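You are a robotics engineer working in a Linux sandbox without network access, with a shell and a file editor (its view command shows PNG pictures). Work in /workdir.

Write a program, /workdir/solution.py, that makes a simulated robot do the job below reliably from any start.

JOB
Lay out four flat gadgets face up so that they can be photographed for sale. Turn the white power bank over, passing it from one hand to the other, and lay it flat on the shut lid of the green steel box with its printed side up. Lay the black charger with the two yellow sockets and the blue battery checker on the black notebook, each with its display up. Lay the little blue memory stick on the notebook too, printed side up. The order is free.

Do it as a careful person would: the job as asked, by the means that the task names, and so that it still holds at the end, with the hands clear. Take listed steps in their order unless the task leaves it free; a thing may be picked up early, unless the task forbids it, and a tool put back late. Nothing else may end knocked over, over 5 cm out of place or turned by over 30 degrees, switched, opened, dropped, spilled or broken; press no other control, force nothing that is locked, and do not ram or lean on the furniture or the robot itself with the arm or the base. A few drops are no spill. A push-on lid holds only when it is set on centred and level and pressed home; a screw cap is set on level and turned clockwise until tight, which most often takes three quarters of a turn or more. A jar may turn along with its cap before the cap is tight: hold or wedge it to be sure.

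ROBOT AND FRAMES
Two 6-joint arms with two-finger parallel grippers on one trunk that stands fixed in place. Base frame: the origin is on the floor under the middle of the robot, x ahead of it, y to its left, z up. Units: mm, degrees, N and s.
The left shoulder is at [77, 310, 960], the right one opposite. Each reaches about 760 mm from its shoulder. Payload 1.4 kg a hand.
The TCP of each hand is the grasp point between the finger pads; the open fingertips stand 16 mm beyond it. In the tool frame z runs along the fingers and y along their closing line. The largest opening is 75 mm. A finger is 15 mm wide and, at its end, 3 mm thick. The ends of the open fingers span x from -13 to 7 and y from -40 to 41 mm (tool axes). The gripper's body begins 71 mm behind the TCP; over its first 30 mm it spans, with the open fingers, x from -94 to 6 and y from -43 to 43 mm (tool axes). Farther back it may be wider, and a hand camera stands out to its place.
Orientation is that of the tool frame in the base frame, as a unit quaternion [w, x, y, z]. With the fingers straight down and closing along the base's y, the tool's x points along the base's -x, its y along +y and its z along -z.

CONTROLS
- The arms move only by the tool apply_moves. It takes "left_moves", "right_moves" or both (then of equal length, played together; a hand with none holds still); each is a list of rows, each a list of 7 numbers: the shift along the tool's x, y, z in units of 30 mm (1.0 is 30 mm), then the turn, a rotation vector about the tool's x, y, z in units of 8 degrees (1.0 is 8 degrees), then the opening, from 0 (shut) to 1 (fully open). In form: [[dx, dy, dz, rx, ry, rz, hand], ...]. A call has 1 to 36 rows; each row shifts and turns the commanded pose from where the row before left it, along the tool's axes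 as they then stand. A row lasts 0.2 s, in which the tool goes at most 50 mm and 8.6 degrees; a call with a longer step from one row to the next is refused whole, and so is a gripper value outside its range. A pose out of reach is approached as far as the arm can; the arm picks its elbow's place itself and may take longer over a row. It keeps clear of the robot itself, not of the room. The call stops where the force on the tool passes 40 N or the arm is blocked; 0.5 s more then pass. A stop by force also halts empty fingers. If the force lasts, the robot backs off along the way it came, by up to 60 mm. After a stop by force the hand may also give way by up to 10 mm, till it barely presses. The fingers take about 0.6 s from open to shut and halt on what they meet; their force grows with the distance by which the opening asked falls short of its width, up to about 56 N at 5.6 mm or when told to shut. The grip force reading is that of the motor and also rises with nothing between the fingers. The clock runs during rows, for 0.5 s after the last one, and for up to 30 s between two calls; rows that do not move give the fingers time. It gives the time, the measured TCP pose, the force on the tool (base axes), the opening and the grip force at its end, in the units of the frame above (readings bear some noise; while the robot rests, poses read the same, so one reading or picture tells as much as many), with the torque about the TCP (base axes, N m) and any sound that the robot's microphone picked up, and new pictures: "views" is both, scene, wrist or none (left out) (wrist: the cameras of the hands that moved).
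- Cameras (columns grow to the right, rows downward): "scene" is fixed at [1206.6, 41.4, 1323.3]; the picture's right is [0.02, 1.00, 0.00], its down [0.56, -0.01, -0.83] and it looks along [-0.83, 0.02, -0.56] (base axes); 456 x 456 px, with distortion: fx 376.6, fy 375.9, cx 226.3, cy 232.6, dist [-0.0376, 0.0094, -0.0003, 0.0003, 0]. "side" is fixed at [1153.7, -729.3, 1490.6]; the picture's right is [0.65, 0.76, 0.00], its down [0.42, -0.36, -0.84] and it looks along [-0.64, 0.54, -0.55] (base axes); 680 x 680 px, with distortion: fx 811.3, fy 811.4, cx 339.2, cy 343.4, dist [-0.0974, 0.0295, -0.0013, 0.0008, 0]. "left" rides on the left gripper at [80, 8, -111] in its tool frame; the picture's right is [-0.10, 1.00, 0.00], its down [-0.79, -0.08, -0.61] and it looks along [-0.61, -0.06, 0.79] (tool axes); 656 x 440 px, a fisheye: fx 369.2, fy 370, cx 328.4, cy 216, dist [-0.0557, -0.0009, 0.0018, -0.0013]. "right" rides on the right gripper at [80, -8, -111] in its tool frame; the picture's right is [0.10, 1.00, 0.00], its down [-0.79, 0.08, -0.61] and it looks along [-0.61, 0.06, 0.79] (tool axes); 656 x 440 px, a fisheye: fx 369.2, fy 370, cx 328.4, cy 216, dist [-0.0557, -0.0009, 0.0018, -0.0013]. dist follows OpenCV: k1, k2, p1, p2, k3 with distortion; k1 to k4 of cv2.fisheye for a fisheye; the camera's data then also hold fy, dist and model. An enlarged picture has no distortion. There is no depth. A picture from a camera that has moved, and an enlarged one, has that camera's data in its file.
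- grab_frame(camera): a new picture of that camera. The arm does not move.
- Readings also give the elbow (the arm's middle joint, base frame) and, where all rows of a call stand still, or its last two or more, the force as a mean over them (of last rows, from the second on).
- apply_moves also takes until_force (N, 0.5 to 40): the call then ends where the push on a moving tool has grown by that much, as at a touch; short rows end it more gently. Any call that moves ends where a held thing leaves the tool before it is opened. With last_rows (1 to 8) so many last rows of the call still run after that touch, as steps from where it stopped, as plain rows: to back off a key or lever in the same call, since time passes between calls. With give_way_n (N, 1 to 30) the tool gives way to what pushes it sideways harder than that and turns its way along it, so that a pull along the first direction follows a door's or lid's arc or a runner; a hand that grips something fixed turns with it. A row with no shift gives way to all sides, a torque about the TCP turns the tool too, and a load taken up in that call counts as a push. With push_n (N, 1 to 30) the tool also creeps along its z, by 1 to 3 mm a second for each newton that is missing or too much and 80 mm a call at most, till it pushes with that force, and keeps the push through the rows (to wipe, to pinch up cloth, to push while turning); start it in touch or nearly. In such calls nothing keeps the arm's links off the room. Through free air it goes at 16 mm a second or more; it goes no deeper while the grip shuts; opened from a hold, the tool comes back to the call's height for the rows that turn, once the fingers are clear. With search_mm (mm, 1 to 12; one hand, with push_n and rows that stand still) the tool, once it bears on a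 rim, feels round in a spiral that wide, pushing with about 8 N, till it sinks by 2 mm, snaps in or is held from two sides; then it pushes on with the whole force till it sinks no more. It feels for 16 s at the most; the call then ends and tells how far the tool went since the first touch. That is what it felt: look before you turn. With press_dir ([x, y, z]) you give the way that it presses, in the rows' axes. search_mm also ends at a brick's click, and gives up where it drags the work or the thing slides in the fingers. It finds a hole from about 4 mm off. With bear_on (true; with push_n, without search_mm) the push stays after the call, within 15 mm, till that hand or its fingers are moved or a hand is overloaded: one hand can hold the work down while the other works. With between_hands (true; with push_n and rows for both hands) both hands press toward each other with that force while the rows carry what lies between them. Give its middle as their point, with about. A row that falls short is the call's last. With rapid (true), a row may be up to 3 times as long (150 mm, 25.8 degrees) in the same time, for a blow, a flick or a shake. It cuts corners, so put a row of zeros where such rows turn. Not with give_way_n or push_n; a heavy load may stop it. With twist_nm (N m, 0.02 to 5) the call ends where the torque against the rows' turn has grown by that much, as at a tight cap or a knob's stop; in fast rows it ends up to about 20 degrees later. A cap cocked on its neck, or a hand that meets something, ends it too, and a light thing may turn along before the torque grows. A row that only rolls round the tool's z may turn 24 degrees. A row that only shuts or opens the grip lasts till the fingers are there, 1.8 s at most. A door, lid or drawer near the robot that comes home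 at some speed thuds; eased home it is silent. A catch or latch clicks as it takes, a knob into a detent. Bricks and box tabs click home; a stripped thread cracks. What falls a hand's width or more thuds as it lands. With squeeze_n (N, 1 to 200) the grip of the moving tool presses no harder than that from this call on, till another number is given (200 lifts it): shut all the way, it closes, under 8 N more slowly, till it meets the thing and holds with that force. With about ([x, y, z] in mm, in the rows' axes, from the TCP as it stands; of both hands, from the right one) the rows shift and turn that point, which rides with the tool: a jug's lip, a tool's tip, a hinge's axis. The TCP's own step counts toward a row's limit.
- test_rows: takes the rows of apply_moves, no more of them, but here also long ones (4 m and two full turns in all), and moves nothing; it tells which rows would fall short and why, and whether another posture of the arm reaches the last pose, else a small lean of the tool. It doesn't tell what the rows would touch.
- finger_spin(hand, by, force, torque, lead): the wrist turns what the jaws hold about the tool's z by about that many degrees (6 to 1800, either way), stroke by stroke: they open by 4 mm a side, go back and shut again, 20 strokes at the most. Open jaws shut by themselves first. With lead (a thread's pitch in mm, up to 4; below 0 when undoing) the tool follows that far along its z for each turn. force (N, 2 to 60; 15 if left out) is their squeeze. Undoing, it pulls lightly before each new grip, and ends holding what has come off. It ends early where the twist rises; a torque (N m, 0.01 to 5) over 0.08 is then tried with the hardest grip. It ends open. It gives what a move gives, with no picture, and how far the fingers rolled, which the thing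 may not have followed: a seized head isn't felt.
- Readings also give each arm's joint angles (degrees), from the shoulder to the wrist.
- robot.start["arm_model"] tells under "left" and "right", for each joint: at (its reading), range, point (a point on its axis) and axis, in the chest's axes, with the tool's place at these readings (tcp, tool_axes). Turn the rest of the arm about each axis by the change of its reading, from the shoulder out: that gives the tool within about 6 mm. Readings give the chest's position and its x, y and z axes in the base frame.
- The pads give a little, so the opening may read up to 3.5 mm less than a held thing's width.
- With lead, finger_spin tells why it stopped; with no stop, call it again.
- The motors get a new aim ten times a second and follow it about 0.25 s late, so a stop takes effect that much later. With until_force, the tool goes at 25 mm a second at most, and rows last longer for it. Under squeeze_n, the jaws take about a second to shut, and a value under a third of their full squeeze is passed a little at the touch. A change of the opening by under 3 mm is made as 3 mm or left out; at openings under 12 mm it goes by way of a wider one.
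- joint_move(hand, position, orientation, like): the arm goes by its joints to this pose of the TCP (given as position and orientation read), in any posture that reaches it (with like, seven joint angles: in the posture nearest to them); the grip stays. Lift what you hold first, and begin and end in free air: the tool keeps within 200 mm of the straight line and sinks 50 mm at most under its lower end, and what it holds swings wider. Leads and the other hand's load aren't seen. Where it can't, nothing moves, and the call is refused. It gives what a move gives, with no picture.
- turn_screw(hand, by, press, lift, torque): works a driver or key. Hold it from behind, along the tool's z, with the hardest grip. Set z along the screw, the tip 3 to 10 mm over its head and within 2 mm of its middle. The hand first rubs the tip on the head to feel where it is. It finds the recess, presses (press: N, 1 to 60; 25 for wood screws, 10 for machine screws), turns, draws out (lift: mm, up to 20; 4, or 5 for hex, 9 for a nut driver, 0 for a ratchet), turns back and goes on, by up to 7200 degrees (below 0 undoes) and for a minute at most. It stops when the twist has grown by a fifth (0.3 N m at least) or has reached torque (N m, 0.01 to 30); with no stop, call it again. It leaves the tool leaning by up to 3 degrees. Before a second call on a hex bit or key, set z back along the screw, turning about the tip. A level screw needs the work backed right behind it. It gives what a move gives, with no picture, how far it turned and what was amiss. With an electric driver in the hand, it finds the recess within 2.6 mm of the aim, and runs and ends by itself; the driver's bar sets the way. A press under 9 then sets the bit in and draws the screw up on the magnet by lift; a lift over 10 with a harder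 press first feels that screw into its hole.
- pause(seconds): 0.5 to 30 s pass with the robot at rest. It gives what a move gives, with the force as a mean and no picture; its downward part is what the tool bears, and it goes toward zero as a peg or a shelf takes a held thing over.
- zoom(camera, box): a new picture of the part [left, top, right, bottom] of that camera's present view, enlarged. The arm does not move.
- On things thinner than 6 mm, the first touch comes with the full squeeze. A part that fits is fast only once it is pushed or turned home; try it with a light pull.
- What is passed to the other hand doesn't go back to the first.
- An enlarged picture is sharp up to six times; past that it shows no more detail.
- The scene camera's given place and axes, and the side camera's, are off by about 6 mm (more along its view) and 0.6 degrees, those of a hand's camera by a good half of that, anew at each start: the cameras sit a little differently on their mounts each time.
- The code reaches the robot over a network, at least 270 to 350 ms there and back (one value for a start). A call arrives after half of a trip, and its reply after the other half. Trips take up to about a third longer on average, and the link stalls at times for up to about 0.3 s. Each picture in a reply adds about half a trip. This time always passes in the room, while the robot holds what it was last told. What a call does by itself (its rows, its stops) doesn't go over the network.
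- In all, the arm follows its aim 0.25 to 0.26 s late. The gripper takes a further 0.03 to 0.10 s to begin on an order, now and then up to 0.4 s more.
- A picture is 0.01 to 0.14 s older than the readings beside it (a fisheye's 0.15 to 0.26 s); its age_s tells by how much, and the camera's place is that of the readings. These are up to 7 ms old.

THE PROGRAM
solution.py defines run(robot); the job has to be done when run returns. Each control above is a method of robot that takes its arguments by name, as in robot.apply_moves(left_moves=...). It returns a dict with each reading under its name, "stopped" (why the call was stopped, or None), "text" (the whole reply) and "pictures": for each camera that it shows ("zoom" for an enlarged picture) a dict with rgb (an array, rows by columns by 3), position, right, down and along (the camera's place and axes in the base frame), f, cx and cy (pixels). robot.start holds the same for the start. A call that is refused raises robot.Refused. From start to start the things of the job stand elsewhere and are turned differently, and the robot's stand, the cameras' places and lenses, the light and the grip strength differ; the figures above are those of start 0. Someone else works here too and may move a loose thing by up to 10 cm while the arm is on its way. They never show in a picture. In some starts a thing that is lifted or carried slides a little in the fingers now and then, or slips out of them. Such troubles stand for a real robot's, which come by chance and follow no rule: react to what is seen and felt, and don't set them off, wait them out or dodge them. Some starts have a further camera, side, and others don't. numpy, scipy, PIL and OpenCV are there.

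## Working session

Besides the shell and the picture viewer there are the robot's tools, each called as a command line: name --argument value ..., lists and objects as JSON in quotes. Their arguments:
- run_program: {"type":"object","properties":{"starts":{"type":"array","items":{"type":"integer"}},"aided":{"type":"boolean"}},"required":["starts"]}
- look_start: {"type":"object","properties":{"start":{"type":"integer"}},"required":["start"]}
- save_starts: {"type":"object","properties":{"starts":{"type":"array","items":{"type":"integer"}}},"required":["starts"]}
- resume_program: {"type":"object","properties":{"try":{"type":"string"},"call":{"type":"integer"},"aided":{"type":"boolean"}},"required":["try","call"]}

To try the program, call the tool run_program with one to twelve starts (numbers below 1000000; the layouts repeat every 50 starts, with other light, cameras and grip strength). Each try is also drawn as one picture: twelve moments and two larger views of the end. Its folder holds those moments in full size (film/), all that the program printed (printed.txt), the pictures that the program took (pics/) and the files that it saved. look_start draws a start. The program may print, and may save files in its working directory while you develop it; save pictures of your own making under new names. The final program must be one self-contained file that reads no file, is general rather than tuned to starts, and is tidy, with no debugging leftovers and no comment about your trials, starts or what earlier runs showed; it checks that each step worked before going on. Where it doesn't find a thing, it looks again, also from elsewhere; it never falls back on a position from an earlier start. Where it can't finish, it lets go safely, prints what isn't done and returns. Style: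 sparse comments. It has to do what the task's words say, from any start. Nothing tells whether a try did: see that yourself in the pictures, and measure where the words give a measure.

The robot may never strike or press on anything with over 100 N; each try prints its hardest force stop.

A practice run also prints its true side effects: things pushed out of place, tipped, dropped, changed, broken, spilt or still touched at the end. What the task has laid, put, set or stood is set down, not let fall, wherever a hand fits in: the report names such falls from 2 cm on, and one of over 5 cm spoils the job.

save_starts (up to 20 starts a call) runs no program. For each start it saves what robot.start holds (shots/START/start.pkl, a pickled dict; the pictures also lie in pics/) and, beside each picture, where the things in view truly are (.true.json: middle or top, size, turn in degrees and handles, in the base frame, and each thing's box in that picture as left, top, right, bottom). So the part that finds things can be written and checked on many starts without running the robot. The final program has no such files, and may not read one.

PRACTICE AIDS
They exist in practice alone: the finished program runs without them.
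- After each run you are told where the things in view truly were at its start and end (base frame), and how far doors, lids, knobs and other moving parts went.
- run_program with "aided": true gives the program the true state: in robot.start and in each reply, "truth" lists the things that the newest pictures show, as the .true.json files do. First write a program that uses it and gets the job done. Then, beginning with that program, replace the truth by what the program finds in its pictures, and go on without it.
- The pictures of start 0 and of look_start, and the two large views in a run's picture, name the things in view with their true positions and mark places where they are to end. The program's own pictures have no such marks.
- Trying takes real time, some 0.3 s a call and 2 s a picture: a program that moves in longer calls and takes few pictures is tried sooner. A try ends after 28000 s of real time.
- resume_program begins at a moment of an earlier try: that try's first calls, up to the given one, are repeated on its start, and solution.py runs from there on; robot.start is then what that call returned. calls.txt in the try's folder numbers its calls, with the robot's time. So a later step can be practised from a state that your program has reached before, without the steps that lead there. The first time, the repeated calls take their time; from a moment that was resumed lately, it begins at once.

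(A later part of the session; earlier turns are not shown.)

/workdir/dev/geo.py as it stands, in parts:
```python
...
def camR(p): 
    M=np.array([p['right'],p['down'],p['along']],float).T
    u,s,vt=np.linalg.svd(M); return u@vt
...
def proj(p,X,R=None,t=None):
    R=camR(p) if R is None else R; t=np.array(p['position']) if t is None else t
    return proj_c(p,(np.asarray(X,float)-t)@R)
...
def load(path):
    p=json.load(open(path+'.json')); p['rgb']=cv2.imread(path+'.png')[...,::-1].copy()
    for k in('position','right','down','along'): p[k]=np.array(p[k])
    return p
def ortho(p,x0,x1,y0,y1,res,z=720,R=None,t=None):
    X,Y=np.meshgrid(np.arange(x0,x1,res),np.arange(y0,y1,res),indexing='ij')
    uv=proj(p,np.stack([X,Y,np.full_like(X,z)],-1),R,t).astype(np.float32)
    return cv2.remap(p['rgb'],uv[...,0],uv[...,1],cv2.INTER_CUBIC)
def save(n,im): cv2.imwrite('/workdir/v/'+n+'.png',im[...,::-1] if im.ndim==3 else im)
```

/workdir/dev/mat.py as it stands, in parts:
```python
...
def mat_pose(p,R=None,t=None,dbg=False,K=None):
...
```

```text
truly, at the start (base frame, mm): power bank middle [379.0, 142.0, 728.0], turned 87.0 degrees; battery box lid middle [369.0, 298.0, 792.0], turned to -0.0 degrees (shut 0.0, open 105.0); black dual charger middle [251.0, -269.0, 736.0], turned 171.0 degrees; notebook middle [485.0, -13.0, 726.0], turned -96.0 degrees; blue battery checker middle [249.0, -127.0, 729.0], turned -90.0 degrees; usb stick middle [378.0, -289.0, 724.0], turned 4.0 degrees; battery box catch middle [370.0, 217.0, 799.0], turned to 0.0 degrees (shut 0.0, open 90.0); dual charger left socket middle [270.0, -242.0, 734.0], slid to -0.0 (shut 0.0, open 0.0); dual charger store key middle [216.0, -248.0, 753.0], slid to -0.0 (shut 0.0, open 2.0); dual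 charger start key middle [214.0, -258.0, 753.0], slid to -0.0 (shut 0.0, open 2.0); dual charger right socket middle [242.0, -238.0, 734.0], slid to -0.0 (shut 0.0, open 0.0); dual charger current roller middle [211.0, -277.0, 751.0], turned to -0.0 degrees (shut 0.0, open 360.0); battery checker socket middle [224.0, -127.0, 729.0], slid to -0.0 (shut 0.0, open 0.0); green steel battery box middle [370.0, 294.0, 757.0], turned 0.0 degrees; purple flight battery middle [551.0, 132.0, 733.0], turned -4.0 degrees; orange flight battery middle [551.0, 198.0, 733.0], turned 1.0 degrees
truly, at the end (base frame, mm): power bank middle [379.0, 142.0, 728.0], turned 87.0 degrees; battery box lid middle [369.0, 298.0, 792.0], turned to -0.0 degrees (shut 0.0, open 105.0); black dual charger middle [251.0, -269.0, 736.0], turned 171.0 degrees; notebook middle [485.0, -13.0, 726.0], turned -96.0 degrees; blue battery checker middle [249.0, -127.0, 729.0], turned -90.0 degrees; usb stick middle [378.0, -289.0, 724.0], turned 4.0 degrees; battery box catch middle [370.0, 217.0, 799.0], turned to 0.0 degrees (shut 0.0, open 90.0); dual charger left socket middle [270.0, -242.0, 734.0], slid to -0.0 (shut 0.0, open 0.0); battery checker socket middle [224.0, -127.0, 729.0], slid to -0.0 (shut 0.0, open 0.0); dual charger right socket middle [242.0, -238.0, 734.0], slid to -0.0 (shut 0.0, open 0.0); dual charger store key middle [216.0, -248.0, 753.0], slid to -0.0 (shut 0.0, open 2.0); dual charger start key middle [214.0, -258.0, 753.0], slid to -0.0 (shut 0.0, open 2.0); green steel battery box middle [370.0, 294.0, 757.0], turned 0.0 degrees; dual charger current roller middle [211.0, -277.0, 751.0], turned to -0.0 degrees (shut 0.0, open 360.0); purple flight battery middle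 [551.0, 132.0, 733.0], turned -4.0 degrees; orange flight battery middle [551.0, 198.0, 733.0], turned 1.0 degrees
truly, parts that move: battery box lid turns from 0 (shut) to 105 (open) degrees: -0 at the start, -0 to -0 on the way, -0 at the end; battery box catch turns from 0 (shut) to 90 (open) degrees: 0 at the start, 0 to 0 on the way, 0 at the end; dual charger left socket slides from 0 (shut) to 0 (open) mm: -0 at the start, -0 to -0 on the way, -0 at the end; dual charger store key slides from 0 (shut) to 2 (open) mm: -0 at the start, -0 to -0 on the way, -0 at the end; dual charger start key slides from 0 (shut) to 2 (open) mm: -0 at the start, -0 to -0 on the way, -0 at the end; dual charger right socket slides from 0 (shut) to 0 (open) mm: -0 at the start, -0 to -0 on the way, -0 at the end; dual charger current roller turns from 0 (shut) to 360 (open) degrees: -0 at the start, -0 to -0 on the way, -0 at the end; battery checker socket slides from 0 (shut) to 0 (open) mm: -0 at the start, -0 to -0 on the way, -0 at the end

start 11: the program ran to its end; ended at 8 s after 8 calls; force stops 0; side effects: none; picture: runs/005_start11/film.png
truly, at the start (base frame, mm): power bank middle [431.0, 155.0, 728.0], turned 75.0 degrees; battery box lid middle [419.0, 298.0, 792.0], turned to -0.0 degrees (shut 0.0, open 105.0); black dual charger middle [307.0, -224.0, 736.0], turned -167.0 degrees; notebook middle [601.0, -19.0, 726.0], turned 8.0 degrees; blue battery checker middle [346.0, 92.0, 729.0], turned -119.0 degrees; usb stick middle [428.0, -307.0, 724.0], turned -124.0 degrees; battery box catch middle [420.0, 217.0, 799.0], turned to 0.0 degrees (shut 0.0, open 90.0); battery checker socket middle [325.0, 104.0, 729.0], slid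 to -0.0 (shut 0.0, open 0.0); dual charger store key middle [267.0, -218.0, 753.0], slid to -0.0 (shut 0.0, open 2.0); dual charger start key middle [269.0, -227.0, 753.0], slid to -0.0 (shut 0.0, open 2.0); dual charger right socket middle [287.0, -198.0, 734.0], slid to -0.0 (shut 0.0, open 0.0); dual charger left socket middle [314.0, -192.0, 734.0], slid to -0.0 (shut 0.0, open 0.0); dual charger current roller middle [273.0, -246.0, 751.0], turned to -0.0 degrees (shut 0.0, open 360.0); green steel battery box middle [420.0, 294.0, 757.0], turned 0.0 degrees; dual charger power inlet middle [295.0, -257.0, 734.0], slid to -0.0 (shut 0.0, open 0.0); purple flight battery middle [601.0, 132.0, 733.0], turned -4.0 degrees
truly, at the end (base frame, mm): power bank middle [431.0, 155.0, 728.0], turned 75.0 degrees; battery box lid middle [419.0, 298.0, 792.0], turned to -0.0 degrees (shut 0.0, open 105.0); black dual charger middle [307.0, -224.0, 736.0], turned -167.0 degrees; notebook middle [601.0, -19.0, 726.0], turned 8.0 degrees; blue battery checker middle [346.0, 92.0, 729.0], turned -119.0 degrees; usb stick middle [428.0, -307.0, 724.0], turned -124.0 degrees; battery box catch middle [420.0, 217.0, 799.0], turned to 0.0 degrees (shut 0.0, open 90.0); dual charger left socket middle [314.0, -192.0, 734.0], slid to -0.0 (shut 0.0, open 0.0); dual charger store key middle [267.0, -218.0, 753.0], slid to -0.0 (shut 0.0, open 2.0); battery checker socket middle [325.0, 104.0, 729.0], slid to -0.0 (shut 0.0, open 0.0); dual charger start key middle [269.0, -227.0, 753.0], slid to -0.0 (shut 0.0, open 2.0); dual charger right socket middle [287.0, -198.0, 734.0], slid to -0.0 (shut 0.0, open 0.0); dual charger current roller middle [273.0, -246.0, 751.0], turned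 to -0.0 degrees (shut 0.0, open 360.0); dual charger power inlet middle [295.0, -257.0, 734.0], slid to -0.0 (shut 0.0, open 0.0); green steel battery box middle [420.0, 294.0, 757.0], turned 0.0 degrees; purple flight battery middle [601.0, 132.0, 733.0], turned -4.0 degrees
truly, parts that move: battery box lid turns from 0 (shut) to 105 (open) degrees: -0 at the start, -0 to -0 on the way, -0 at the end; battery box catch turns from 0 (shut) to 90 (open) degrees: 0 at the start, 0 to 0 on the way, 0 at the end; battery checker socket slides from 0 (shut) to 0 (open) mm: -0 at the start, -0 to -0 on the way, -0 at the end; dual charger store key slides from 0 (shut) to 2 (open) mm: -0 at the start, -0 to -0 on the way, -0 at the end; dual charger start key slides from 0 (shut) to 2 (open) mm: -0 at the start, -0 to -0 on the way, -0 at the end; dual charger right socket slides from 0 (shut) to 0 (open) mm: -0 at the start, -0 to -0 on the way, -0 at the end; dual charger left socket slides from 0 (shut) to 0 (open) mm: -0 at the start, -0 to -0 on the way, -0 at the end; dual charger current roller turns from 0 (shut) to 360 (open) degrees: -0 at the start, -0 to -0 on the way, -0 at the end

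start 12: the program ran to its end; ended at 8 s after 8 calls; force stops 0; side effects: none; picture: runs/005_start12/film.png
truly, at the start (base frame, mm): power bank middle [389.0, 52.0, 728.0], turned 72.0 degrees; battery box lid middle [369.0, 198.0, 792.0], turned to -0.0 degrees (shut 0.0, open 105.0); black dual charger middle [263.0, -273.0, 736.0], turned 142.0 degrees; notebook middle [514.0, -122.0, 726.0], turned -70.0 degrees; blue battery checker middle [306.0, 5.0, 729.0], turned 159.0 degrees; usb stick middle [386.0, -262.0, 724.0], turned -178.0 degrees; battery box catch middle [370.0, 117.0, 799.0], turned to 0.0 degrees (shut 0.0, open 90.0); dual charger left socket middle [292.0, -258.0, 734.0], slid to -0.0 (shut 0.0, open 0.0); dual charger store key middle [242.0, -238.0, 753.0], slid to -0.0 (shut 0.0, open 2.0); dual charger start key middle [236.0, -245.0, 753.0], slid to -0.0 (shut 0.0, open 2.0); dual charger right socket middle [270.0, -241.0, 734.0], slid to -0.0 (shut 0.0, open 0.0); battery checker socket middle [316.0, 28.0, 729.0], slid to -0.0 (shut 0.0, open 0.0); green steel battery box middle [370.0, 194.0, 757.0], turned 0.0 degrees; dual charger current roller middle [224.0, -261.0, 751.0], turned to -0.0 degrees (shut 0.0, open 360.0); steel parts dish middle [555.0, -335.0, 741.0], turned -90.0 degrees; orange flight battery middle [551.0, 98.0, 733.0], turned 1.0 degrees
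truly, at the end (base frame, mm): power bank middle [389.0, 52.0, 728.0], turned 72.0 degrees; battery box lid middle [369.0, 198.0, 792.0], turned to -0.0 degrees (shut 0.0, open 105.0); black dual charger middle [263.0, -273.0, 736.0], turned 142.0 degrees; notebook middle [514.0, -122.0, 726.0], turned -70.0 degrees; blue battery checker middle [306.0, 5.0, 729.0], turned 159.0 degrees; usb stick middle [386.0, -262.0, 724.0], turned -178.0 degrees; battery box catch middle [370.0, 117.0, 799.0], turned to 0.0 degrees (shut 0.0, open 90.0); green steel battery box middle [370.0, 194.0, 757.0], turned 0.0 degrees; dual charger store key middle [242.0, -238.0, 753.0], slid to -0.0 (shut 0.0, open 2.0); dual charger start key middle [236.0, -245.0, 753.0], slid to -0.0 (shut 0.0, open 2.0); dual charger right socket middle [270.0, -241.0, 734.0], slid to -0.0 (shut 0.0, open 0.0); dual charger left socket middle [292.0, -258.0, 734.0], slid to -0.0 (shut 0.0, open 0.0); dual charger current roller middle [224.0, -261.0, 751.0], turned to -0.0 degrees (shut 0.0, open 360.0); battery checker socket middle [316.0, 28.0, 729.0], slid to -0.0 (shut 0.0, open 0.0); green flight battery middle [551.0, 163.0, 733.0], turned -2.0 degrees; orange flight battery middle [551.0, 98.0, 733.0], turned 1.0 degrees
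truly, parts that move: battery box lid turns from 0 (shut) to 105 (open) degrees: -0 at the start, -0 to -0 on the way, -0 at the end; battery box catch turns from 0 (shut) to 90 (open) degrees: 0 at the start, 0 to 0 on the way, 0 at the end; dual charger left socket slides from 0 (shut) to 0 (open) mm: -0 at the start, -0 to -0 on the way, -0 at the end; dual charger store key slides from 0 (shut) to 2 (open) mm: -0 at the start, -0 to -0 on the way, -0 at the end; dual charger start key slides from 0 (shut) to 2 (open) mm: -0 at the start, -0 to -0 on the way, -0 at the end; dual charger right socket slides from 0 (shut) to 0 (open) mm: -0 at the start, -0 to -0 on the way, -0 at the end; battery checker socket slides from 0 (shut) to 0 (open) mm: -0 at the start, -0 to -0 on the way, -0 at the end; dual charger current roller turns from 0 (shut) to 360 (open) degrees: -0 at the start, -0 to -0 on the way, -0 at the end

start 13: the program ran to its end; ended at 7 s after 8 calls; force stops 0; side effects: none; picture: runs/005_start13/film.png
truly, at the start (base frame, mm): power bank middle [429.0, 142.0, 728.0], turned 87.0 degrees; battery box lid middle [419.0, 298.0, 792.0], turned to -0.0 degrees (shut 0.0, open 105.0); black dual charger middle [309.0, -210.0, 736.0], turned -109.0 degrees; notebook middle [600.0, -61.0, 726.0], turned 90.0 degrees; blue battery checker middle [445.0, 68.0, 729.0], turned 175.0 degrees; usb stick middle [444.0, -275.0, 724.0], turned -146.0 degrees; dual charger store key middle [282.0, -241.0, 753.0], slid to -0.0 (shut 0.0, open 2.0); dual charger start key middle [291.0, -244.0, 753.0], slid to -0.0 (shut 0.0, open 2.0); dual charger current roller middle [310.0, -251.0, 751.0], turned to -0.0 degrees (shut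 0.0, open 360.0); dual charger left socket middle [286.0, -187.0, 734.0], slid to -0.0 (shut 0.0, open 0.0); dual charger right socket middle [277.0, -213.0, 734.0], slid to -0.0 (shut 0.0, open 0.0); dual charger power inlet middle [330.0, -238.0, 734.0], slid to -0.0 (shut 0.0, open 0.0); green steel battery box middle [420.0, 294.0, 757.0], turned 0.0 degrees; battery box catch middle [420.0, 217.0, 799.0], turned to 0.0 degrees (shut 0.0, open 90.0); lid middle [585.0, 680.0, 930.0], turned -90.0 degrees; mug middle [585.0, 560.0, 767.0], turned 30.0 degrees
truly, at the end (base frame, mm): power bank middle [429.0, 142.0, 728.0], turned 87.0 degrees; battery box lid middle [419.0, 298.0, 792.0], turned to -0.0 degrees (shut 0.0, open 105.0); black dual charger middle [309.0, -210.0, 736.0], turned -109.0 degrees; notebook middle [600.0, -61.0, 726.0], turned 90.0 degrees; blue battery checker middle [445.0, 68.0, 729.0], turned 175.0 degrees; usb stick middle [444.0, -275.0, 724.0], turned -146.0 degrees; battery box catch middle [420.0, 217.0, 799.0], turned to 0.0 degrees (shut 0.0, open 90.0); dual charger left socket middle [286.0, -187.0, 734.0], slid to -0.0 (shut 0.0, open 0.0); dual charger start key middle [291.0, -244.0, 753.0], slid to -0.0 (shut 0.0, open 2.0); dual charger store key middle [282.0, -241.0, 753.0], slid to -0.0 (shut 0.0, open 2.0); dual charger current roller middle [310.0, -251.0, 751.0], turned to -0.0 degrees (shut 0.0, open 360.0); dual charger right socket middle [277.0, -213.0, 734.0], slid to -0.0 (shut 0.0, open 0.0); dual charger power inlet middle [330.0, -238.0, 734.0], slid to -0.0 (shut 0.0, open 0.0); green steel battery box middle [420.0, 294.0, 757.0], turned 0.0 degrees; purple flight battery middle [601.0, 132.0, 733.0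], turned -4.0 degrees; orange flight battery middle [601.0, 198.0, 733.0], turned 1.0 degrees
truly, parts that move: battery box lid turns from 0 (shut) to 105 (open) degrees: -0 at the start, -0 to -0 on the way, -0 at the end; dual charger store key slides from 0 (shut) to 2 (open) mm: -0 at the start, -0 to -0 on the way, -0 at the end; dual charger start key slides from 0 (shut) to 2 (open) mm: -0 at the start, -0 to -0 on the way, -0 at the end; dual charger current roller turns from 0 (shut) to 360 (open) degrees: -0 at the start, -0 to -0 on the way, -0 at the end; dual charger left socket slides from 0 (shut) to 0 (open) mm: -0 at the start, -0 to -0 on the way, -0 at the end; dual charger right socket slides from 0 (shut) to 0 (open) mm: -0 at the start, -0 to -0 on the way, -0 at the end; dual charger power inlet slides from 0 (shut) to 0 (open) mm: -0 at the start, -0 to -0 on the way, -0 at the end; battery box catch turns from 0 (shut) to 90 (open) degrees: 0 at the start, 0 to 0 on the way, 0 at the end

start 15: the program ran to its end; ended at 8 s after 8 calls; force stops 0; side effects: power bank doesn't lie flat; picture: runs/005_start15/film.png
truly, at the start (base frame, mm): power bank middle [374.0, 153.0, 737.0], turned 84.0 degrees; battery box lid middle [369.0, 298.0, 792.0], turned to -0.0 degrees (shut 0.0, open 105.0); black dual charger middle [242.0, -207.0, 736.0], turned 87.0 degrees; notebook middle [586.0, -55.0, 726.0], turned 92.0 degrees; blue battery checker middle [292.0, 103.0, 729.0], turned 180.0 degrees; usb stick middle [356.0, -195.0, 724.0], turned 7.0 degrees; battery box catch middle [370.0, 217.0, 799.0], turned to 0.0 degrees (shut 0.0, open 90.0); green steel battery box middle [370.0, 294.0, 757.0], turned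 0.0 degrees; battery checker socket middle [292.0, 127.0, 729.0], slid to -0.0 (shut 0.0, open 0.0); dual charger store key middle [259.0, -170.0, 753.0], slid to -0.0 (shut 0.0, open 2.0); dual charger start key middle [249.0, -169.0, 753.0], slid to -0.0 (shut 0.0, open 2.0); dual charger current roller middle [230.0, -168.0, 751.0], turned to -0.0 degrees (shut 0.0, open 360.0); dual charger power inlet middle [213.0, -186.0, 734.0], slid to -0.0 (shut 0.0, open 0.0); orange flight battery middle [551.0, 198.0, 733.0], turned 1.0 degrees; green flight battery middle [551.0, 262.0, 733.0], turned -2.0 degrees; purple flight battery middle [551.0, 132.0, 733.0], turned -4.0 degrees
truly, at the end (base frame, mm): power bank middle [374.0, 153.0, 737.0], turned 84.0 degrees; battery box lid middle [369.0, 298.0, 792.0], turned to -0.0 degrees (shut 0.0, open 105.0); black dual charger middle [242.0, -207.0, 736.0], turned 87.0 degrees; notebook middle [586.0, -55.0, 726.0], turned 92.0 degrees; blue battery checker middle [292.0, 103.0, 729.0], turned 180.0 degrees; usb stick middle [356.0, -195.0, 724.0], turned 7.0 degrees; battery box catch middle [370.0, 217.0, 799.0], turned to 0.0 degrees (shut 0.0, open 90.0); dual charger store key middle [259.0, -170.0, 753.0], slid to -0.0 (shut 0.0, open 2.0); dual charger start key middle [249.0, -169.0, 753.0], slid to -0.0 (shut 0.0, open 2.0); dual charger current roller middle [230.0, -168.0, 751.0], turned to -0.0 degrees (shut 0.0, open 360.0); battery checker socket middle [292.0, 127.0, 729.0], slid to -0.0 (shut 0.0, open 0.0); dual charger power inlet middle [213.0, -186.0, 734.0], slid to -0.0 (shut 0.0, open 0.0); green steel battery box middle [370.0, 294.0, 757.0], turned 0.0 degrees; purple flight battery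 middle [551.0, 132.0, 733.0], turned -4.0 degrees; orange flight battery middle [551.0, 198.0, 733.0], turned 1.0 degrees; green flight battery middle [551.0, 262.0, 733.0], turned -2.0 degrees
truly, parts that move: battery box lid turns from 0 (shut) to 105 (open) degrees: -0 at the start, -0 to -0 on the way, -0 at the end; battery box catch turns from 0 (shut) to 90 (open) degrees: 0 at the start, 0 to 0 on the way, 0 at the end; battery checker socket slides from 0 (shut) to 0 (open) mm: -0 at the start, -0 to -0 on the way, -0 at the end; dual charger store key slides from 0 (shut) to 2 (open) mm: -0 at the start, -0 to -0 on the way, -0 at the end; dual charger start key slides from 0 (shut) to 2 (open) mm: -0 at the start, -0 to -0 on the way, -0 at the end; dual charger current roller turns from 0 (shut) to 360 (open) degrees: -0 at the start, -0 to -0 on the way, -0 at the end; dual charger power inlet slides from 0 (shut) to 0 (open) mm: -0 at the start, -0 to -0 on the way, -0 at the end; kitchen scale tare button slides from 0 (shut) to 2 (open) mm: -0 at the start, -0 to -0 on the way, -0 at the end

start 17: the program ran to its end; ended at 9 s after 10 calls; force stops 0; side effects: none; picture: runs/005_start17/film.png
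truly, at the start (base frame, mm): power bank middle [475.0, 120.0, 728.0], turned 105.0 degrees; battery box lid middle [469.0, 248.0, 792.0], turned to -0.0 degrees (shut 0.0, open 105.0); black dual charger middle [342.0, -118.0, 736.0], turned 103.0 degrees; notebook middle [590.0, -120.0, 726.0], turned -90.0 degrees; blue battery checker middle [502.0, 39.0, 729.0], turned -46.0 degrees; usb stick middle [397.0, -320.0, 724.0], turned 5.0 degrees; dual charger current roller middle [320.0, -84.0, 751.0], turned to -0.0 degrees (shut 0.0, open 360.0); dual charger start key middle [339.0, -80.0, 753.0], slid to -0.0 (shut 0.0, open 2.0); dual charger power inlet middle [309.0, -105.0, 734.0], slid to -0.0 (shut 0.0, open 0.0); dual charger left socket middle [374.0, -126.0, 734.0], slid to -0.0 (shut 0.0, open 0.0); dual charger right socket middle [368.0, -98.0, 734.0], slid to -0.0 (shut 0.0, open 0.0); battery checker socket middle [484.0, 23.0, 729.0], slid to -0.0 (shut 0.0, open 0.0); green steel battery box middle [470.0, 244.0, 757.0], turned 0.0 degrees; battery box catch middle [470.0, 167.0, 799.0], turned to 0.0 degrees (shut 0.0, open 90.0); lid middle [635.0, 630.0, 930.0], turned -90.0 degrees; mug middle [635.0, 510.0, 767.0], turned 30.0 degrees
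truly, at the end (base frame, mm): power bank middle [475.0, 120.0, 728.0], turned 105.0 degrees; battery box lid middle [469.0, 248.0, 792.0], turned to -0.0 degrees (shut 0.0, open 105.0); black dual charger middle [342.0, -118.0, 736.0], turned 103.0 degrees; notebook middle [590.0, -120.0, 726.0], turned -90.0 degrees; blue battery checker middle [502.0, 39.0, 729.0], turned -46.0 degrees; usb stick middle [397.0, -320.0, 724.0], turned 5.0 degrees; dual charger current roller middle [320.0, -84.0, 751.0], turned to -0.0 degrees (shut 0.0, open 360.0); dual charger start key middle [339.0, -80.0, 753.0], slid to -0.0 (shut 0.0, open 2.0); dual charger store key middle [348.0, -78.0, 753.0], slid to -0.0 (shut 0.0, open 2.0); dual charger power inlet middle [309.0, -105.0, 734.0], slid to -0.0 (shut 0.0, open 0.0); dual charger left socket middle [374.0, -126.0, 734.0], slid to -0.0 (shut 0.0, open 0.0); battery box catch middle [470.0, 167.0, 799.0], turned to 0.0 degrees (shut 0.0, open 90.0); dual charger right socket middle [368.0, -98.0, 734.0], slid to -0.0 (shut 0.0, open 0.0); green steel battery box middle [470.0, 244.0, 757.0], turned 0.0 degrees; battery checker socket middle [484.0, 23.0, 729.0], slid to -0.0 (shut 0.0, open 0.0); orange flight battery middle [651.0, 148.0, 733.0], turned 1.0 degrees
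truly, parts that move: battery box lid turns from 0 (shut) to 105 (open) degrees: -0 at the start, -0 to -0 on the way, -0 at the end; dual charger current roller turns from 0 (shut) to 360 (open) degrees: -0 at the start, -0 to -0 on the way, -0 at the end; dual charger start key slides from 0 (shut) to 2 (open) mm: -0 at the start, -0 to -0 on the way, -0 at the end; dual charger power inlet slides from 0 (shut) to 0 (open) mm: -0 at the start, -0 to -0 on the way, -0 at the end; dual charger left socket slides from 0 (shut) to 0 (open) mm: -0 at the start, -0 to -0 on the way, -0 at the end; dual charger right socket slides from 0 (shut) to 0 (open) mm: -0 at the start, -0 to -0 on the way, -0 at the end; battery checker socket slides from 0 (shut) to 0 (open) mm: -0 at the start, -0 to -0 on the way, -0 at the end; battery box catch turns from 0 (shut) to 90 (open) degrees: 0 at the start, 0 to 0 on the way, 0 at the end

start 20: the program ran to its end; ended at 8 s after 8 calls; force stops 0; side effects: none; picture: runs/005_start20/film.png
truly, at the start (base frame, mm): power bank middle [431.0, 54.0, 728.0], turned 107.0 degrees; battery box lid middle [419.0, 198.0, 792.0], turned to -0.0 degrees (shut 0.0, open 105.0); black dual charger middle [307.0, -284.0, 736.0], turned 158.0 degrees; notebook middle [540.0, -170.0, 726.0], turned -90.0 degrees; blue battery checker middle [472.0, -23.0, 729.0], turned -42.0 degrees; usb stick middle [397.0, -401.0, 724.0], turned -116.0 degrees; dual charger start key middle [274.0, -265.0, 753.0], slid to -0.0 (shut 0.0, open 2.0); dual charger store key middle [277.0, -256.0, 753.0], slid to -0.0 (shut 0.0, open 2.0); dual charger current roller middle [266.0, -283.0, 751.0], turned to -0.0 degrees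 (shut 0.0, open 360.0); dual charger left socket middle [331.0, -262.0, 734.0], slid to -0.0 (shut 0.0, open 0.0); dual charger right socket middle [305.0, -252.0, 734.0], slid to -0.0 (shut 0.0, open 0.0); dual charger power inlet middle [278.0, -304.0, 734.0], slid to -0.0 (shut 0.0, open 0.0); steel parts dish middle [605.0, -335.0, 741.0], turned -90.0 degrees; green steel battery box middle [420.0, 194.0, 757.0], turned 0.0 degrees; lid middle [585.0, 580.0, 930.0], turned -90.0 degrees; battery checker socket middle [455.0, -41.0, 729.0], slid to -0.0 (shut 0.0, open 0.0)
truly, at the end (base frame, mm): power bank middle [431.0, 54.0, 728.0], turned 107.0 degrees; battery box lid middle [419.0, 198.0, 792.0], turned to -0.0 degrees (shut 0.0, open 105.0); black dual charger middle [307.0, -284.0, 736.0], turned 158.0 degrees; notebook middle [540.0, -170.0, 726.0], turned -90.0 degrees; blue battery checker middle [472.0, -23.0, 729.0], turned -42.0 degrees; usb stick middle [397.0, -401.0, 724.0], turned -116.0 degrees; battery box catch middle [420.0, 117.0, 799.0], turned to 0.0 degrees (shut 0.0, open 90.0); dual charger store key middle [277.0, -256.0, 753.0], slid to -0.0 (shut 0.0, open 2.0); green steel battery box middle [420.0, 194.0, 757.0], turned 0.0 degrees; dual charger start key middle [274.0, -265.0, 753.0], slid to -0.0 (shut 0.0, open 2.0); dual charger right socket middle [305.0, -252.0, 734.0], slid to -0.0 (shut 0.0, open 0.0); dual charger left socket middle [331.0, -262.0, 734.0], slid to -0.0 (shut 0.0, open 0.0); dual charger current roller middle [266.0, -283.0, 751.0], turned to -0.0 degrees (shut 0.0, open 360.0); green flight battery middle [601.0, 162.0, 733.0], turned -2.0 degrees; orange flight battery middle [601.0, 98.0, 733.0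], turned 1.0 degrees; blue flight battery middle [601.0, 228.0, 733.0], turned 3.0 degrees
truly, parts that move: battery box lid turns from 0 (shut) to 105 (open) degrees: -0 at the start, -0 to -0 on the way, -0 at the end; dual charger start key slides from 0 (shut) to 2 (open) mm: -0 at the start, -0 to -0 on the way, -0 at the end; dual charger store key slides from 0 (shut) to 2 (open) mm: -0 at the start, -0 to -0 on the way, -0 at the end; dual charger current roller turns from 0 (shut) to 360 (open) degrees: -0 at the start, -0 to -0 on the way, -0 at the end; dual charger left socket slides from 0 (shut) to 0 (open) mm: -0 at the start, -0 to -0 on the way, -0 at the end; dual charger right socket slides from 0 (shut) to 0 (open) mm: -0 at the start, -0 to -0 on the way, -0 at the end; dual charger power inlet slides from 0 (shut) to 0 (open) mm: -0 at the start, -0 to -0 on the way, -0 at the end; battery checker socket slides from 0 (shut) to 0 (open) mm: -0 at the start, -0 to -0 on the way, -0 at the end

start 26: the program ran to its end; ended at 8 s after 8 calls; force stops 0; side effects: none; picture: runs/005_start26/film.png
truly, at the start (base frame, mm): power bank middle [479.0, 142.0, 728.0], turned 87.0 degrees; battery box lid middle [469.0, 298.0, 792.0], turned to -0.0 degrees (shut 0.0, open 105.0); black dual charger middle [482.0, -116.0, 736.0], turned -19.0 degrees; notebook middle [682.0, -25.0, 726.0], turned -95.0 degrees; blue battery checker middle [424.0, 63.0, 729.0], turned -7.0 degrees; usb stick middle [538.0, -259.0, 724.0], turned -45.0 degrees; battery box catch middle [470.0, 217.0, 799.0], turned to 0.0 degrees (shut 0.0, open 90.0); battery checker socket middle [421.0, 39.0, 729.0], slid to -0.0 (shut 0.0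, open 0.0); green steel battery box middle [470.0, 294.0, 757.0], turned 0.0 degrees; dual charger store key middle [513.0, -143.0, 753.0], slid to -0.0 (shut 0.0, open 2.0); dual charger current roller middle [522.0, -115.0, 751.0], turned to -0.0 degrees (shut 0.0, open 360.0); dual charger power inlet middle [510.0, -95.0, 734.0], slid to -0.0 (shut 0.0, open 0.0); orange flight battery middle [651.0, 198.0, 733.0], turned 1.0 degrees; purple flight battery middle [651.0, 132.0, 733.0], turned -4.0 degrees; green flight battery middle [651.0, 262.0, 733.0], turned -2.0 degrees; blue flight battery middle [651.0, 328.0, 733.0], turned 3.0 degrees
truly, at the end (base frame, mm): power bank middle [479.0, 142.0, 728.0], turned 87.0 degrees; battery box lid middle [469.0, 298.0, 792.0], turned to -0.0 degrees (shut 0.0, open 105.0); black dual charger middle [482.0, -116.0, 736.0], turned -19.0 degrees; notebook middle [682.0, -25.0, 726.0], turned -95.0 degrees; blue battery checker middle [424.0, 63.0, 729.0], turned -7.0 degrees; usb stick middle [538.0, -259.0, 724.0], turned -45.0 degrees; battery box catch middle [470.0, 217.0, 799.0], turned to 0.0 degrees (shut 0.0, open 90.0); battery checker socket middle [421.0, 39.0, 729.0], slid to -0.0 (shut 0.0, open 0.0); dual charger store key middle [513.0, -143.0, 753.0], slid to -0.0 (shut 0.0, open 2.0); dual charger current roller middle [522.0, -115.0, 751.0], turned to -0.0 degrees (shut 0.0, open 360.0); green steel battery box middle [470.0, 294.0, 757.0], turned 0.0 degrees; dual charger power inlet middle [510.0, -95.0, 734.0], slid to -0.0 (shut 0.0, open 0.0); purple flight battery middle [651.0, 132.0, 733.0], turned -4.0 degrees; orange flight battery middle [651.0, 198.0, 733.0], turned 1.0 degrees; green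 flight battery middle [651.0, 262.0, 733.0], turned -2.0 degrees; steel parts dish middle [655.0, -235.0, 741.0], turned -90.0 degrees
truly, parts that move: battery box lid turns from 0 (shut) to 105 (open) degrees: -0 at the start, -0 to -0 on the way, -0 at the end; battery box catch turns from 0 (shut) to 90 (open) degrees: 0 at the start, 0 to 0 on the way, 0 at the end; battery checker socket slides from 0 (shut) to 0 (open) mm: -0 at the start, -0 to -0 on the way, -0 at the end; dual charger store key slides from 0 (shut) to 2 (open) mm: -0 at the start, -0 to -0 on the way, -0 at the end; dual charger current roller turns from 0 (shut) to 360 (open) degrees: -0 at the start, -0 to -0 on the way, -0 at the end; dual charger power inlet slides from 0 (shut) to 0 (open) mm: -0 at the start, -0 to -0 on the way, -0 at the end; kitchen scale tare button slides from 0 (shut) to 2 (open) mm: -0 at the start, -0 to -0 on the way, -0 at the end; dual charger left socket slides from 0 (shut) to 0 (open) mm: -0 at the start, -0 to -0 on the way, -0 at the end

start 27: the program ran to its end; ended at 8 s after 8 calls; force stops 0; side effects: none; picture: runs/005_start27/film.png
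truly, at the start (base frame, mm): power bank middle [379.0, 42.0, 728.0], turned 87.0 degrees; battery box lid middle [369.0, 198.0, 792.0], turned to -0.0 degrees (shut 0.0, open 105.0); black dual charger middle [260.0, -301.0, 736.0], turned 137.0 degrees; notebook middle [599.0, -155.0, 726.0], turned 95.0 degrees; blue battery checker middle [292.0, -179.0, 729.0], turned -121.0 degrees; usb stick middle [387.0, -306.0, 724.0], turned 130.0 degrees; lid middle [535.0, 580.0, 930.0], turned -90.0 degrees; mug middle [535.0, 460.0, 767.0], turned 30.0 degrees; water bottle middle [535.0, 580.0, 826.0], turned -90.0 degrees; dual charger store key middle [242.0, -264.0, 753.0], slid to -0.0 (shut 0.0, open 2.0); dual charger start key middle [236.0, -271.0, 753.0], slid to -0.0 (shut 0.0, open 2.0); dual charger current roller middle [223.0, -285.0, 751.0], turned to -0.0 degrees (shut 0.0, open 360.0); dual charger right socket middle [270.0, -270.0, 734.0], slid to -0.0 (shut 0.0, open 0.0); dual charger left socket middle [291.0, -289.0, 734.0], slid to -0.0 (shut 0.0, open 0.0); sponge middle [535.0, 350.0, 736.0]; battery checker socket middle [271.0, -166.0, 729.0], slid to -0.0 (shut 0.0, open 0.0)
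truly, at the end (base frame, mm): power bank middle [379.0, 42.0, 728.0], turned 87.0 degrees; battery box lid middle [369.0, 198.0, 792.0], turned to -0.0 degrees (shut 0.0, open 105.0); black dual charger middle [260.0, -301.0, 736.0], turned 137.0 degrees; notebook middle [599.0, -155.0, 726.0], turned 95.0 degrees; blue battery checker middle [292.0, -179.0, 729.0], turned -121.0 degrees; usb stick middle [387.0, -306.0, 724.0], turned 130.0 degrees; battery box catch middle [370.0, 117.0, 799.0], turned to 0.0 degrees (shut 0.0, open 90.0); green steel battery box middle [370.0, 194.0, 757.0], turned 0.0 degrees; battery checker socket middle [271.0, -166.0, 729.0], slid to -0.0 (shut 0.0, open 0.0); dual charger store key middle [242.0, -264.0, 753.0], slid to -0.0 (shut 0.0, open 2.0); dual charger start key middle [236.0, -271.0, 753.0], slid to -0.0 (shut 0.0, open 2.0); dual charger right socket middle [270.0, -270.0, 734.0], slid to -0.0 (shut 0.0, open 0.0); dual charger left socket middle [291.0, -289.0, 734.0], slid to -0.0 (shut 0.0, open 0.0); dual charger current roller middle [223.0, -285.0, 751.0], turned to -0.0 degrees (shut 0.0, open 360.0); green flight battery middle [551.0, 163.0, 733.0], turned -2.0 degrees; orange flight battery middle [551.0, 98.0, 733.0], turned 1.0 degrees
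truly, parts that move: battery box lid turns from 0 (shut) to 105 (open) degrees: -0 at the start, -0 to -0 on the way, -0 at the end; dual charger store key slides from 0 (shut) to 2 (open) mm: -0 at the start, -0 to -0 on the way, -0 at the end; dual charger start key slides from 0 (shut) to 2 (open) mm: -0 at the start, -0 to -0 on the way, -0 at the end; dual charger current roller turns from 0 (shut) to 360 (open) degrees: -0 at the start, -0 to -0 on the way, -0 at the end; dual charger right socket slides from 0 (shut) to 0 (open) mm: -0 at the start, -0 to -0 on the way, -0 at the end; dual charger left socket slides from 0 (shut) to 0 (open) mm: -0 at the start, -0 to -0 on the way, -0 at the end; battery checker socket slides from 0 (shut) to 0 (open) mm: -0 at the start, -0 to -0 on the way, -0 at the end; dual charger power inlet slides from 0 (shut) to 0 (open) mm: -0 at the start, -0 to -0 on the way, -0 at the end
```

```bash
cd /workdir/dev; cat > t8.py <<'E'
from mat import *
import os
def mosaic(ps):
    f=np.mean([p['f'] for p in ps]); H,W=ps[0]['rgb'].shape[:2]
    x0=min(-p['cx']*f/p['f'] for p in ps); y0=min(-p['cy']*f/p['f'] for p in ps)
    x1=max((W-p['cx'])*f/p['f'] for p in ps); y1=max((H-p['cy'])*f/p['f'] for p in ps)
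    size=(int(x1-x0),int(y1-y0)); acc=np.zeros((size[1],size[0],3),np.float32); wt=np.zeros((size[1],size[0]),np.float32)
    ramp=np.minimum(np.arange(W)+1,W-np.arange(W)).astype(np.float32); ramp=np.minimum(ramp[:,None],ramp)
    for p in ps:
        k=f/p['f']; M=np.array([[k,0,-p['cx']*k-x0],[0,k,-p['cy']*k-y0]])
        w=cv2.warpAffine(ramp,M,size); acc+=cv2.warpAffine(p['rgb'].astype(np.float32),M,size,flags=cv2.INTER_CUBIC,borderMode=cv2.BORDER_REPLICATE)*w[...,None]; wt+=w
    return dict(ps[0],f=f,cx=-x0,cy=-y0,rgb=np.clip(acc/np.maximum(wt,1e-3)[...,None],0,255).astype(np.uint8))
def survey(s): return mosaic([load(f[:-4]) for f in sorted(glob.glob(f'/workdir/runs/005_start{s}/pics/*_zoom.png'))])
SS=[0,3,5,10,11,12,13,15,17,20,26,27]
if __name__=='__main__':
  ims=[]
  for s in SS:
    p=survey(s); R,t,q,a=mat_pose(p); print(s,p['rgb'].shape,Rot.from_matrix(R@camR(p).T).as_rotvec(degrees=True).round(2),round(t[2]-p['position'][2],1),abs(q).round(2),a)
    o=ortho(p,150,830,-560,420,1,R=R,t=t); ims.append(cv2.resize(o,None,fx=.68,fy=.68,interpolation=cv2.INTER_AREA))
  save('a',np.vstack([np.hstack(ims[i:i+2]) for i in (0,2,4)]))
E
python3 t8.py
```

```text
0 (699, 1576, 3) [-0.51 -0.05  0.29] -0.8 [0.98 0.99 0.99 0.96 0.93 0.96] 3231.1843
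3 (820, 958, 3) [0.41 0.22 0.28] 9.2 [0.99 0.99 0.99 0.97 0.85 0.96] 3322.6807
5 (621, 1030, 3) [ 0.07 -0.16 -0.33] -13.3 [0.99 0.99 0.99 0.97 0.94 0.96] 2336.3174
10 (685, 1091, 3) [-0.07 -0.21 -0.07] -12.9 [0.99 0.99 0.99 0.97 0.88 0.97] 2500.4746
11 (712, 1026, 3) [ 0.25 -0.44 -0.55] -10.0 [0.99 0.99 0.99 0.98 0.95 0.96] 2472.1501
12 (725, 1153, 3) [ 0.15 -0.34 -0.09] -8.7 [1.   0.99 1.   0.99 0.97 0.99] 3406.2498
13 (810, 1274, 3) [ 0.35  0.22 -0.59] 1.5 [0.99 0.99 0.99 0.98 0.93 0.98] 3239.3237
15 (639, 978, 3) [-0.34  0.04 -0.29] -11.9 [0.99 0.99 0.99 0.98 0.94 0.98] 3950.377
17 (774, 1441, 3) [ 0.4   0.44 -0.61] -7.6 [0.99 0.99 0.99 0.97 0.96 0.97] 3064.06
20 (618, 1026, 3) [ 0.25 -0.47 -0.16] -6.8 [0.99 0.99 0.99 0.97 0.93 0.97] 2546.7285
26 (846, 1266, 3) [ 0.35 -0.19  0.22] 0.6 [0.99 0.99 0.99 0.97 0.92 0.97] 3437.7358
27 (728, 1074, 3) [ 0.04 -0.19  0.04] -3.2 [0.95 0.99 0.99 0.98 0.95 0.97] 3550.0132
```

View /workdir/v/a.png

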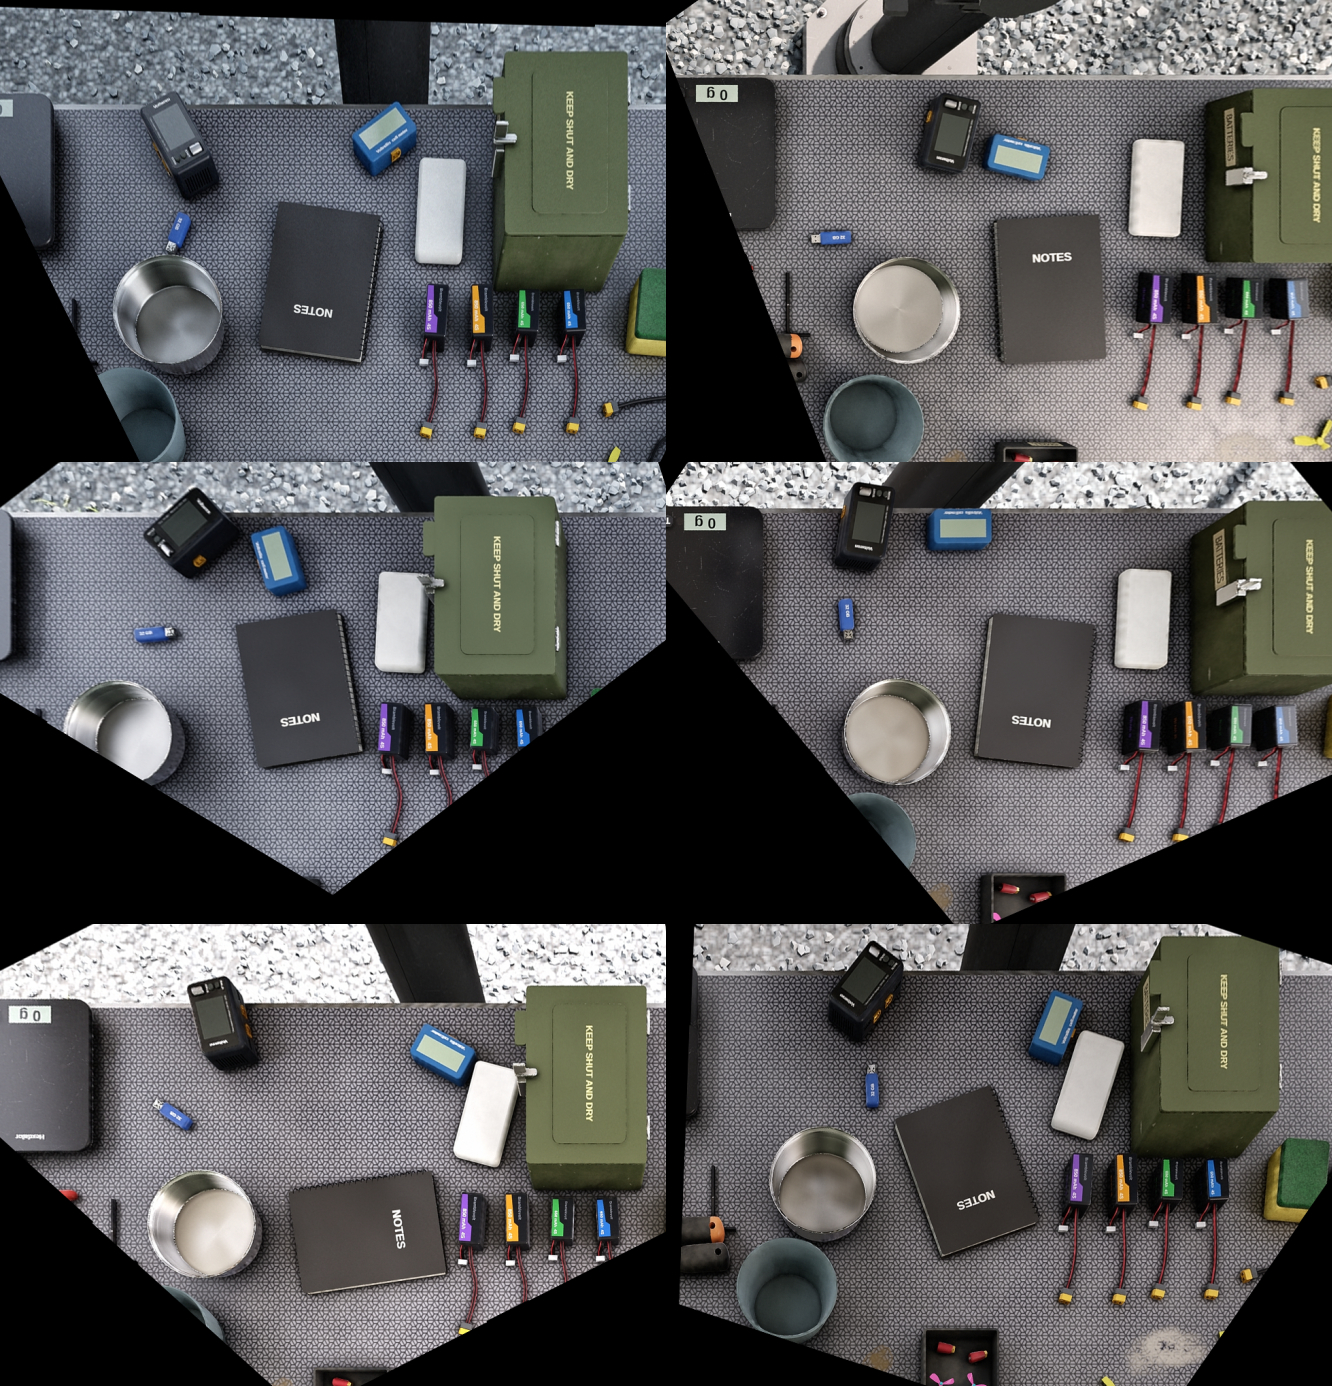

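```bash
cd /workdir/dev; cat > t9.py <<'E'
import mat
from mat import *
from t8 import survey
mat.PITCH=14.07
def top(p,c,yaw,z,hw,hh,res,grid=10):
    R,t,q,a=mat_pose(p); U,V=np.meshgrid(np.arange(-hw,hw,res),-np.arange(-hh,hh,res)); a=np.radians(yaw)
    P=np.stack([c[0]+U*np.cos(a)-V*np.sin(a),c[1]+U*np.sin(a)+V*np.cos(a),np.full_like(U,z)],-1)
    uv=proj(p,P,R,t).astype(np.float32); im=cv2.remap(p['rgb'],uv[...,0],uv[...,1],cv2.INTER_CUBIC); im=(255*(im/255.)**.7).astype(np.uint8)
    for u in np.arange(-hw,hw,grid):
        for v in np.arange(-hh,hh,grid): cv2.circle(im,(int((u+hw)/res),int((v+hh)/res)),1 if u or v else 3,(255,0,0),-1)
    print(t-np.r_[c,z]); return im
L=lambda n:load('/workdir/runs/004_start0/pics/'+n+'_right')
a=top(L('031'),(397,-281),29,752,70,50,.21); b=top(L('046'),(376,11),127,738,70,50,.21)
c=top(L('042'),(508,-292),-22,729,40,20,.12); 
d=top(survey(12),(370,194),0,793,140,120,.42,20)
e=top(survey(3),(429,142),-3,736,80,50,.24)
H=lambda *x:np.hstack([i[:,:666] for i in x])
save('a',np.vstack([H(a,b),H(np.vstack([c,e[:239+150]]),np.vstack([d,np.zeros((151,667,3),np.uint8)]))]))
E
python3 t9.py
```

```text
[-74.7        -44.1        222.92055802]
[-66.9         78.3        164.72708995]
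[-107.9          42.5         138.77177841]
[ 878.1        -546.8         790.74542392]
[ 100.4        -679.5         850.84440905]
```

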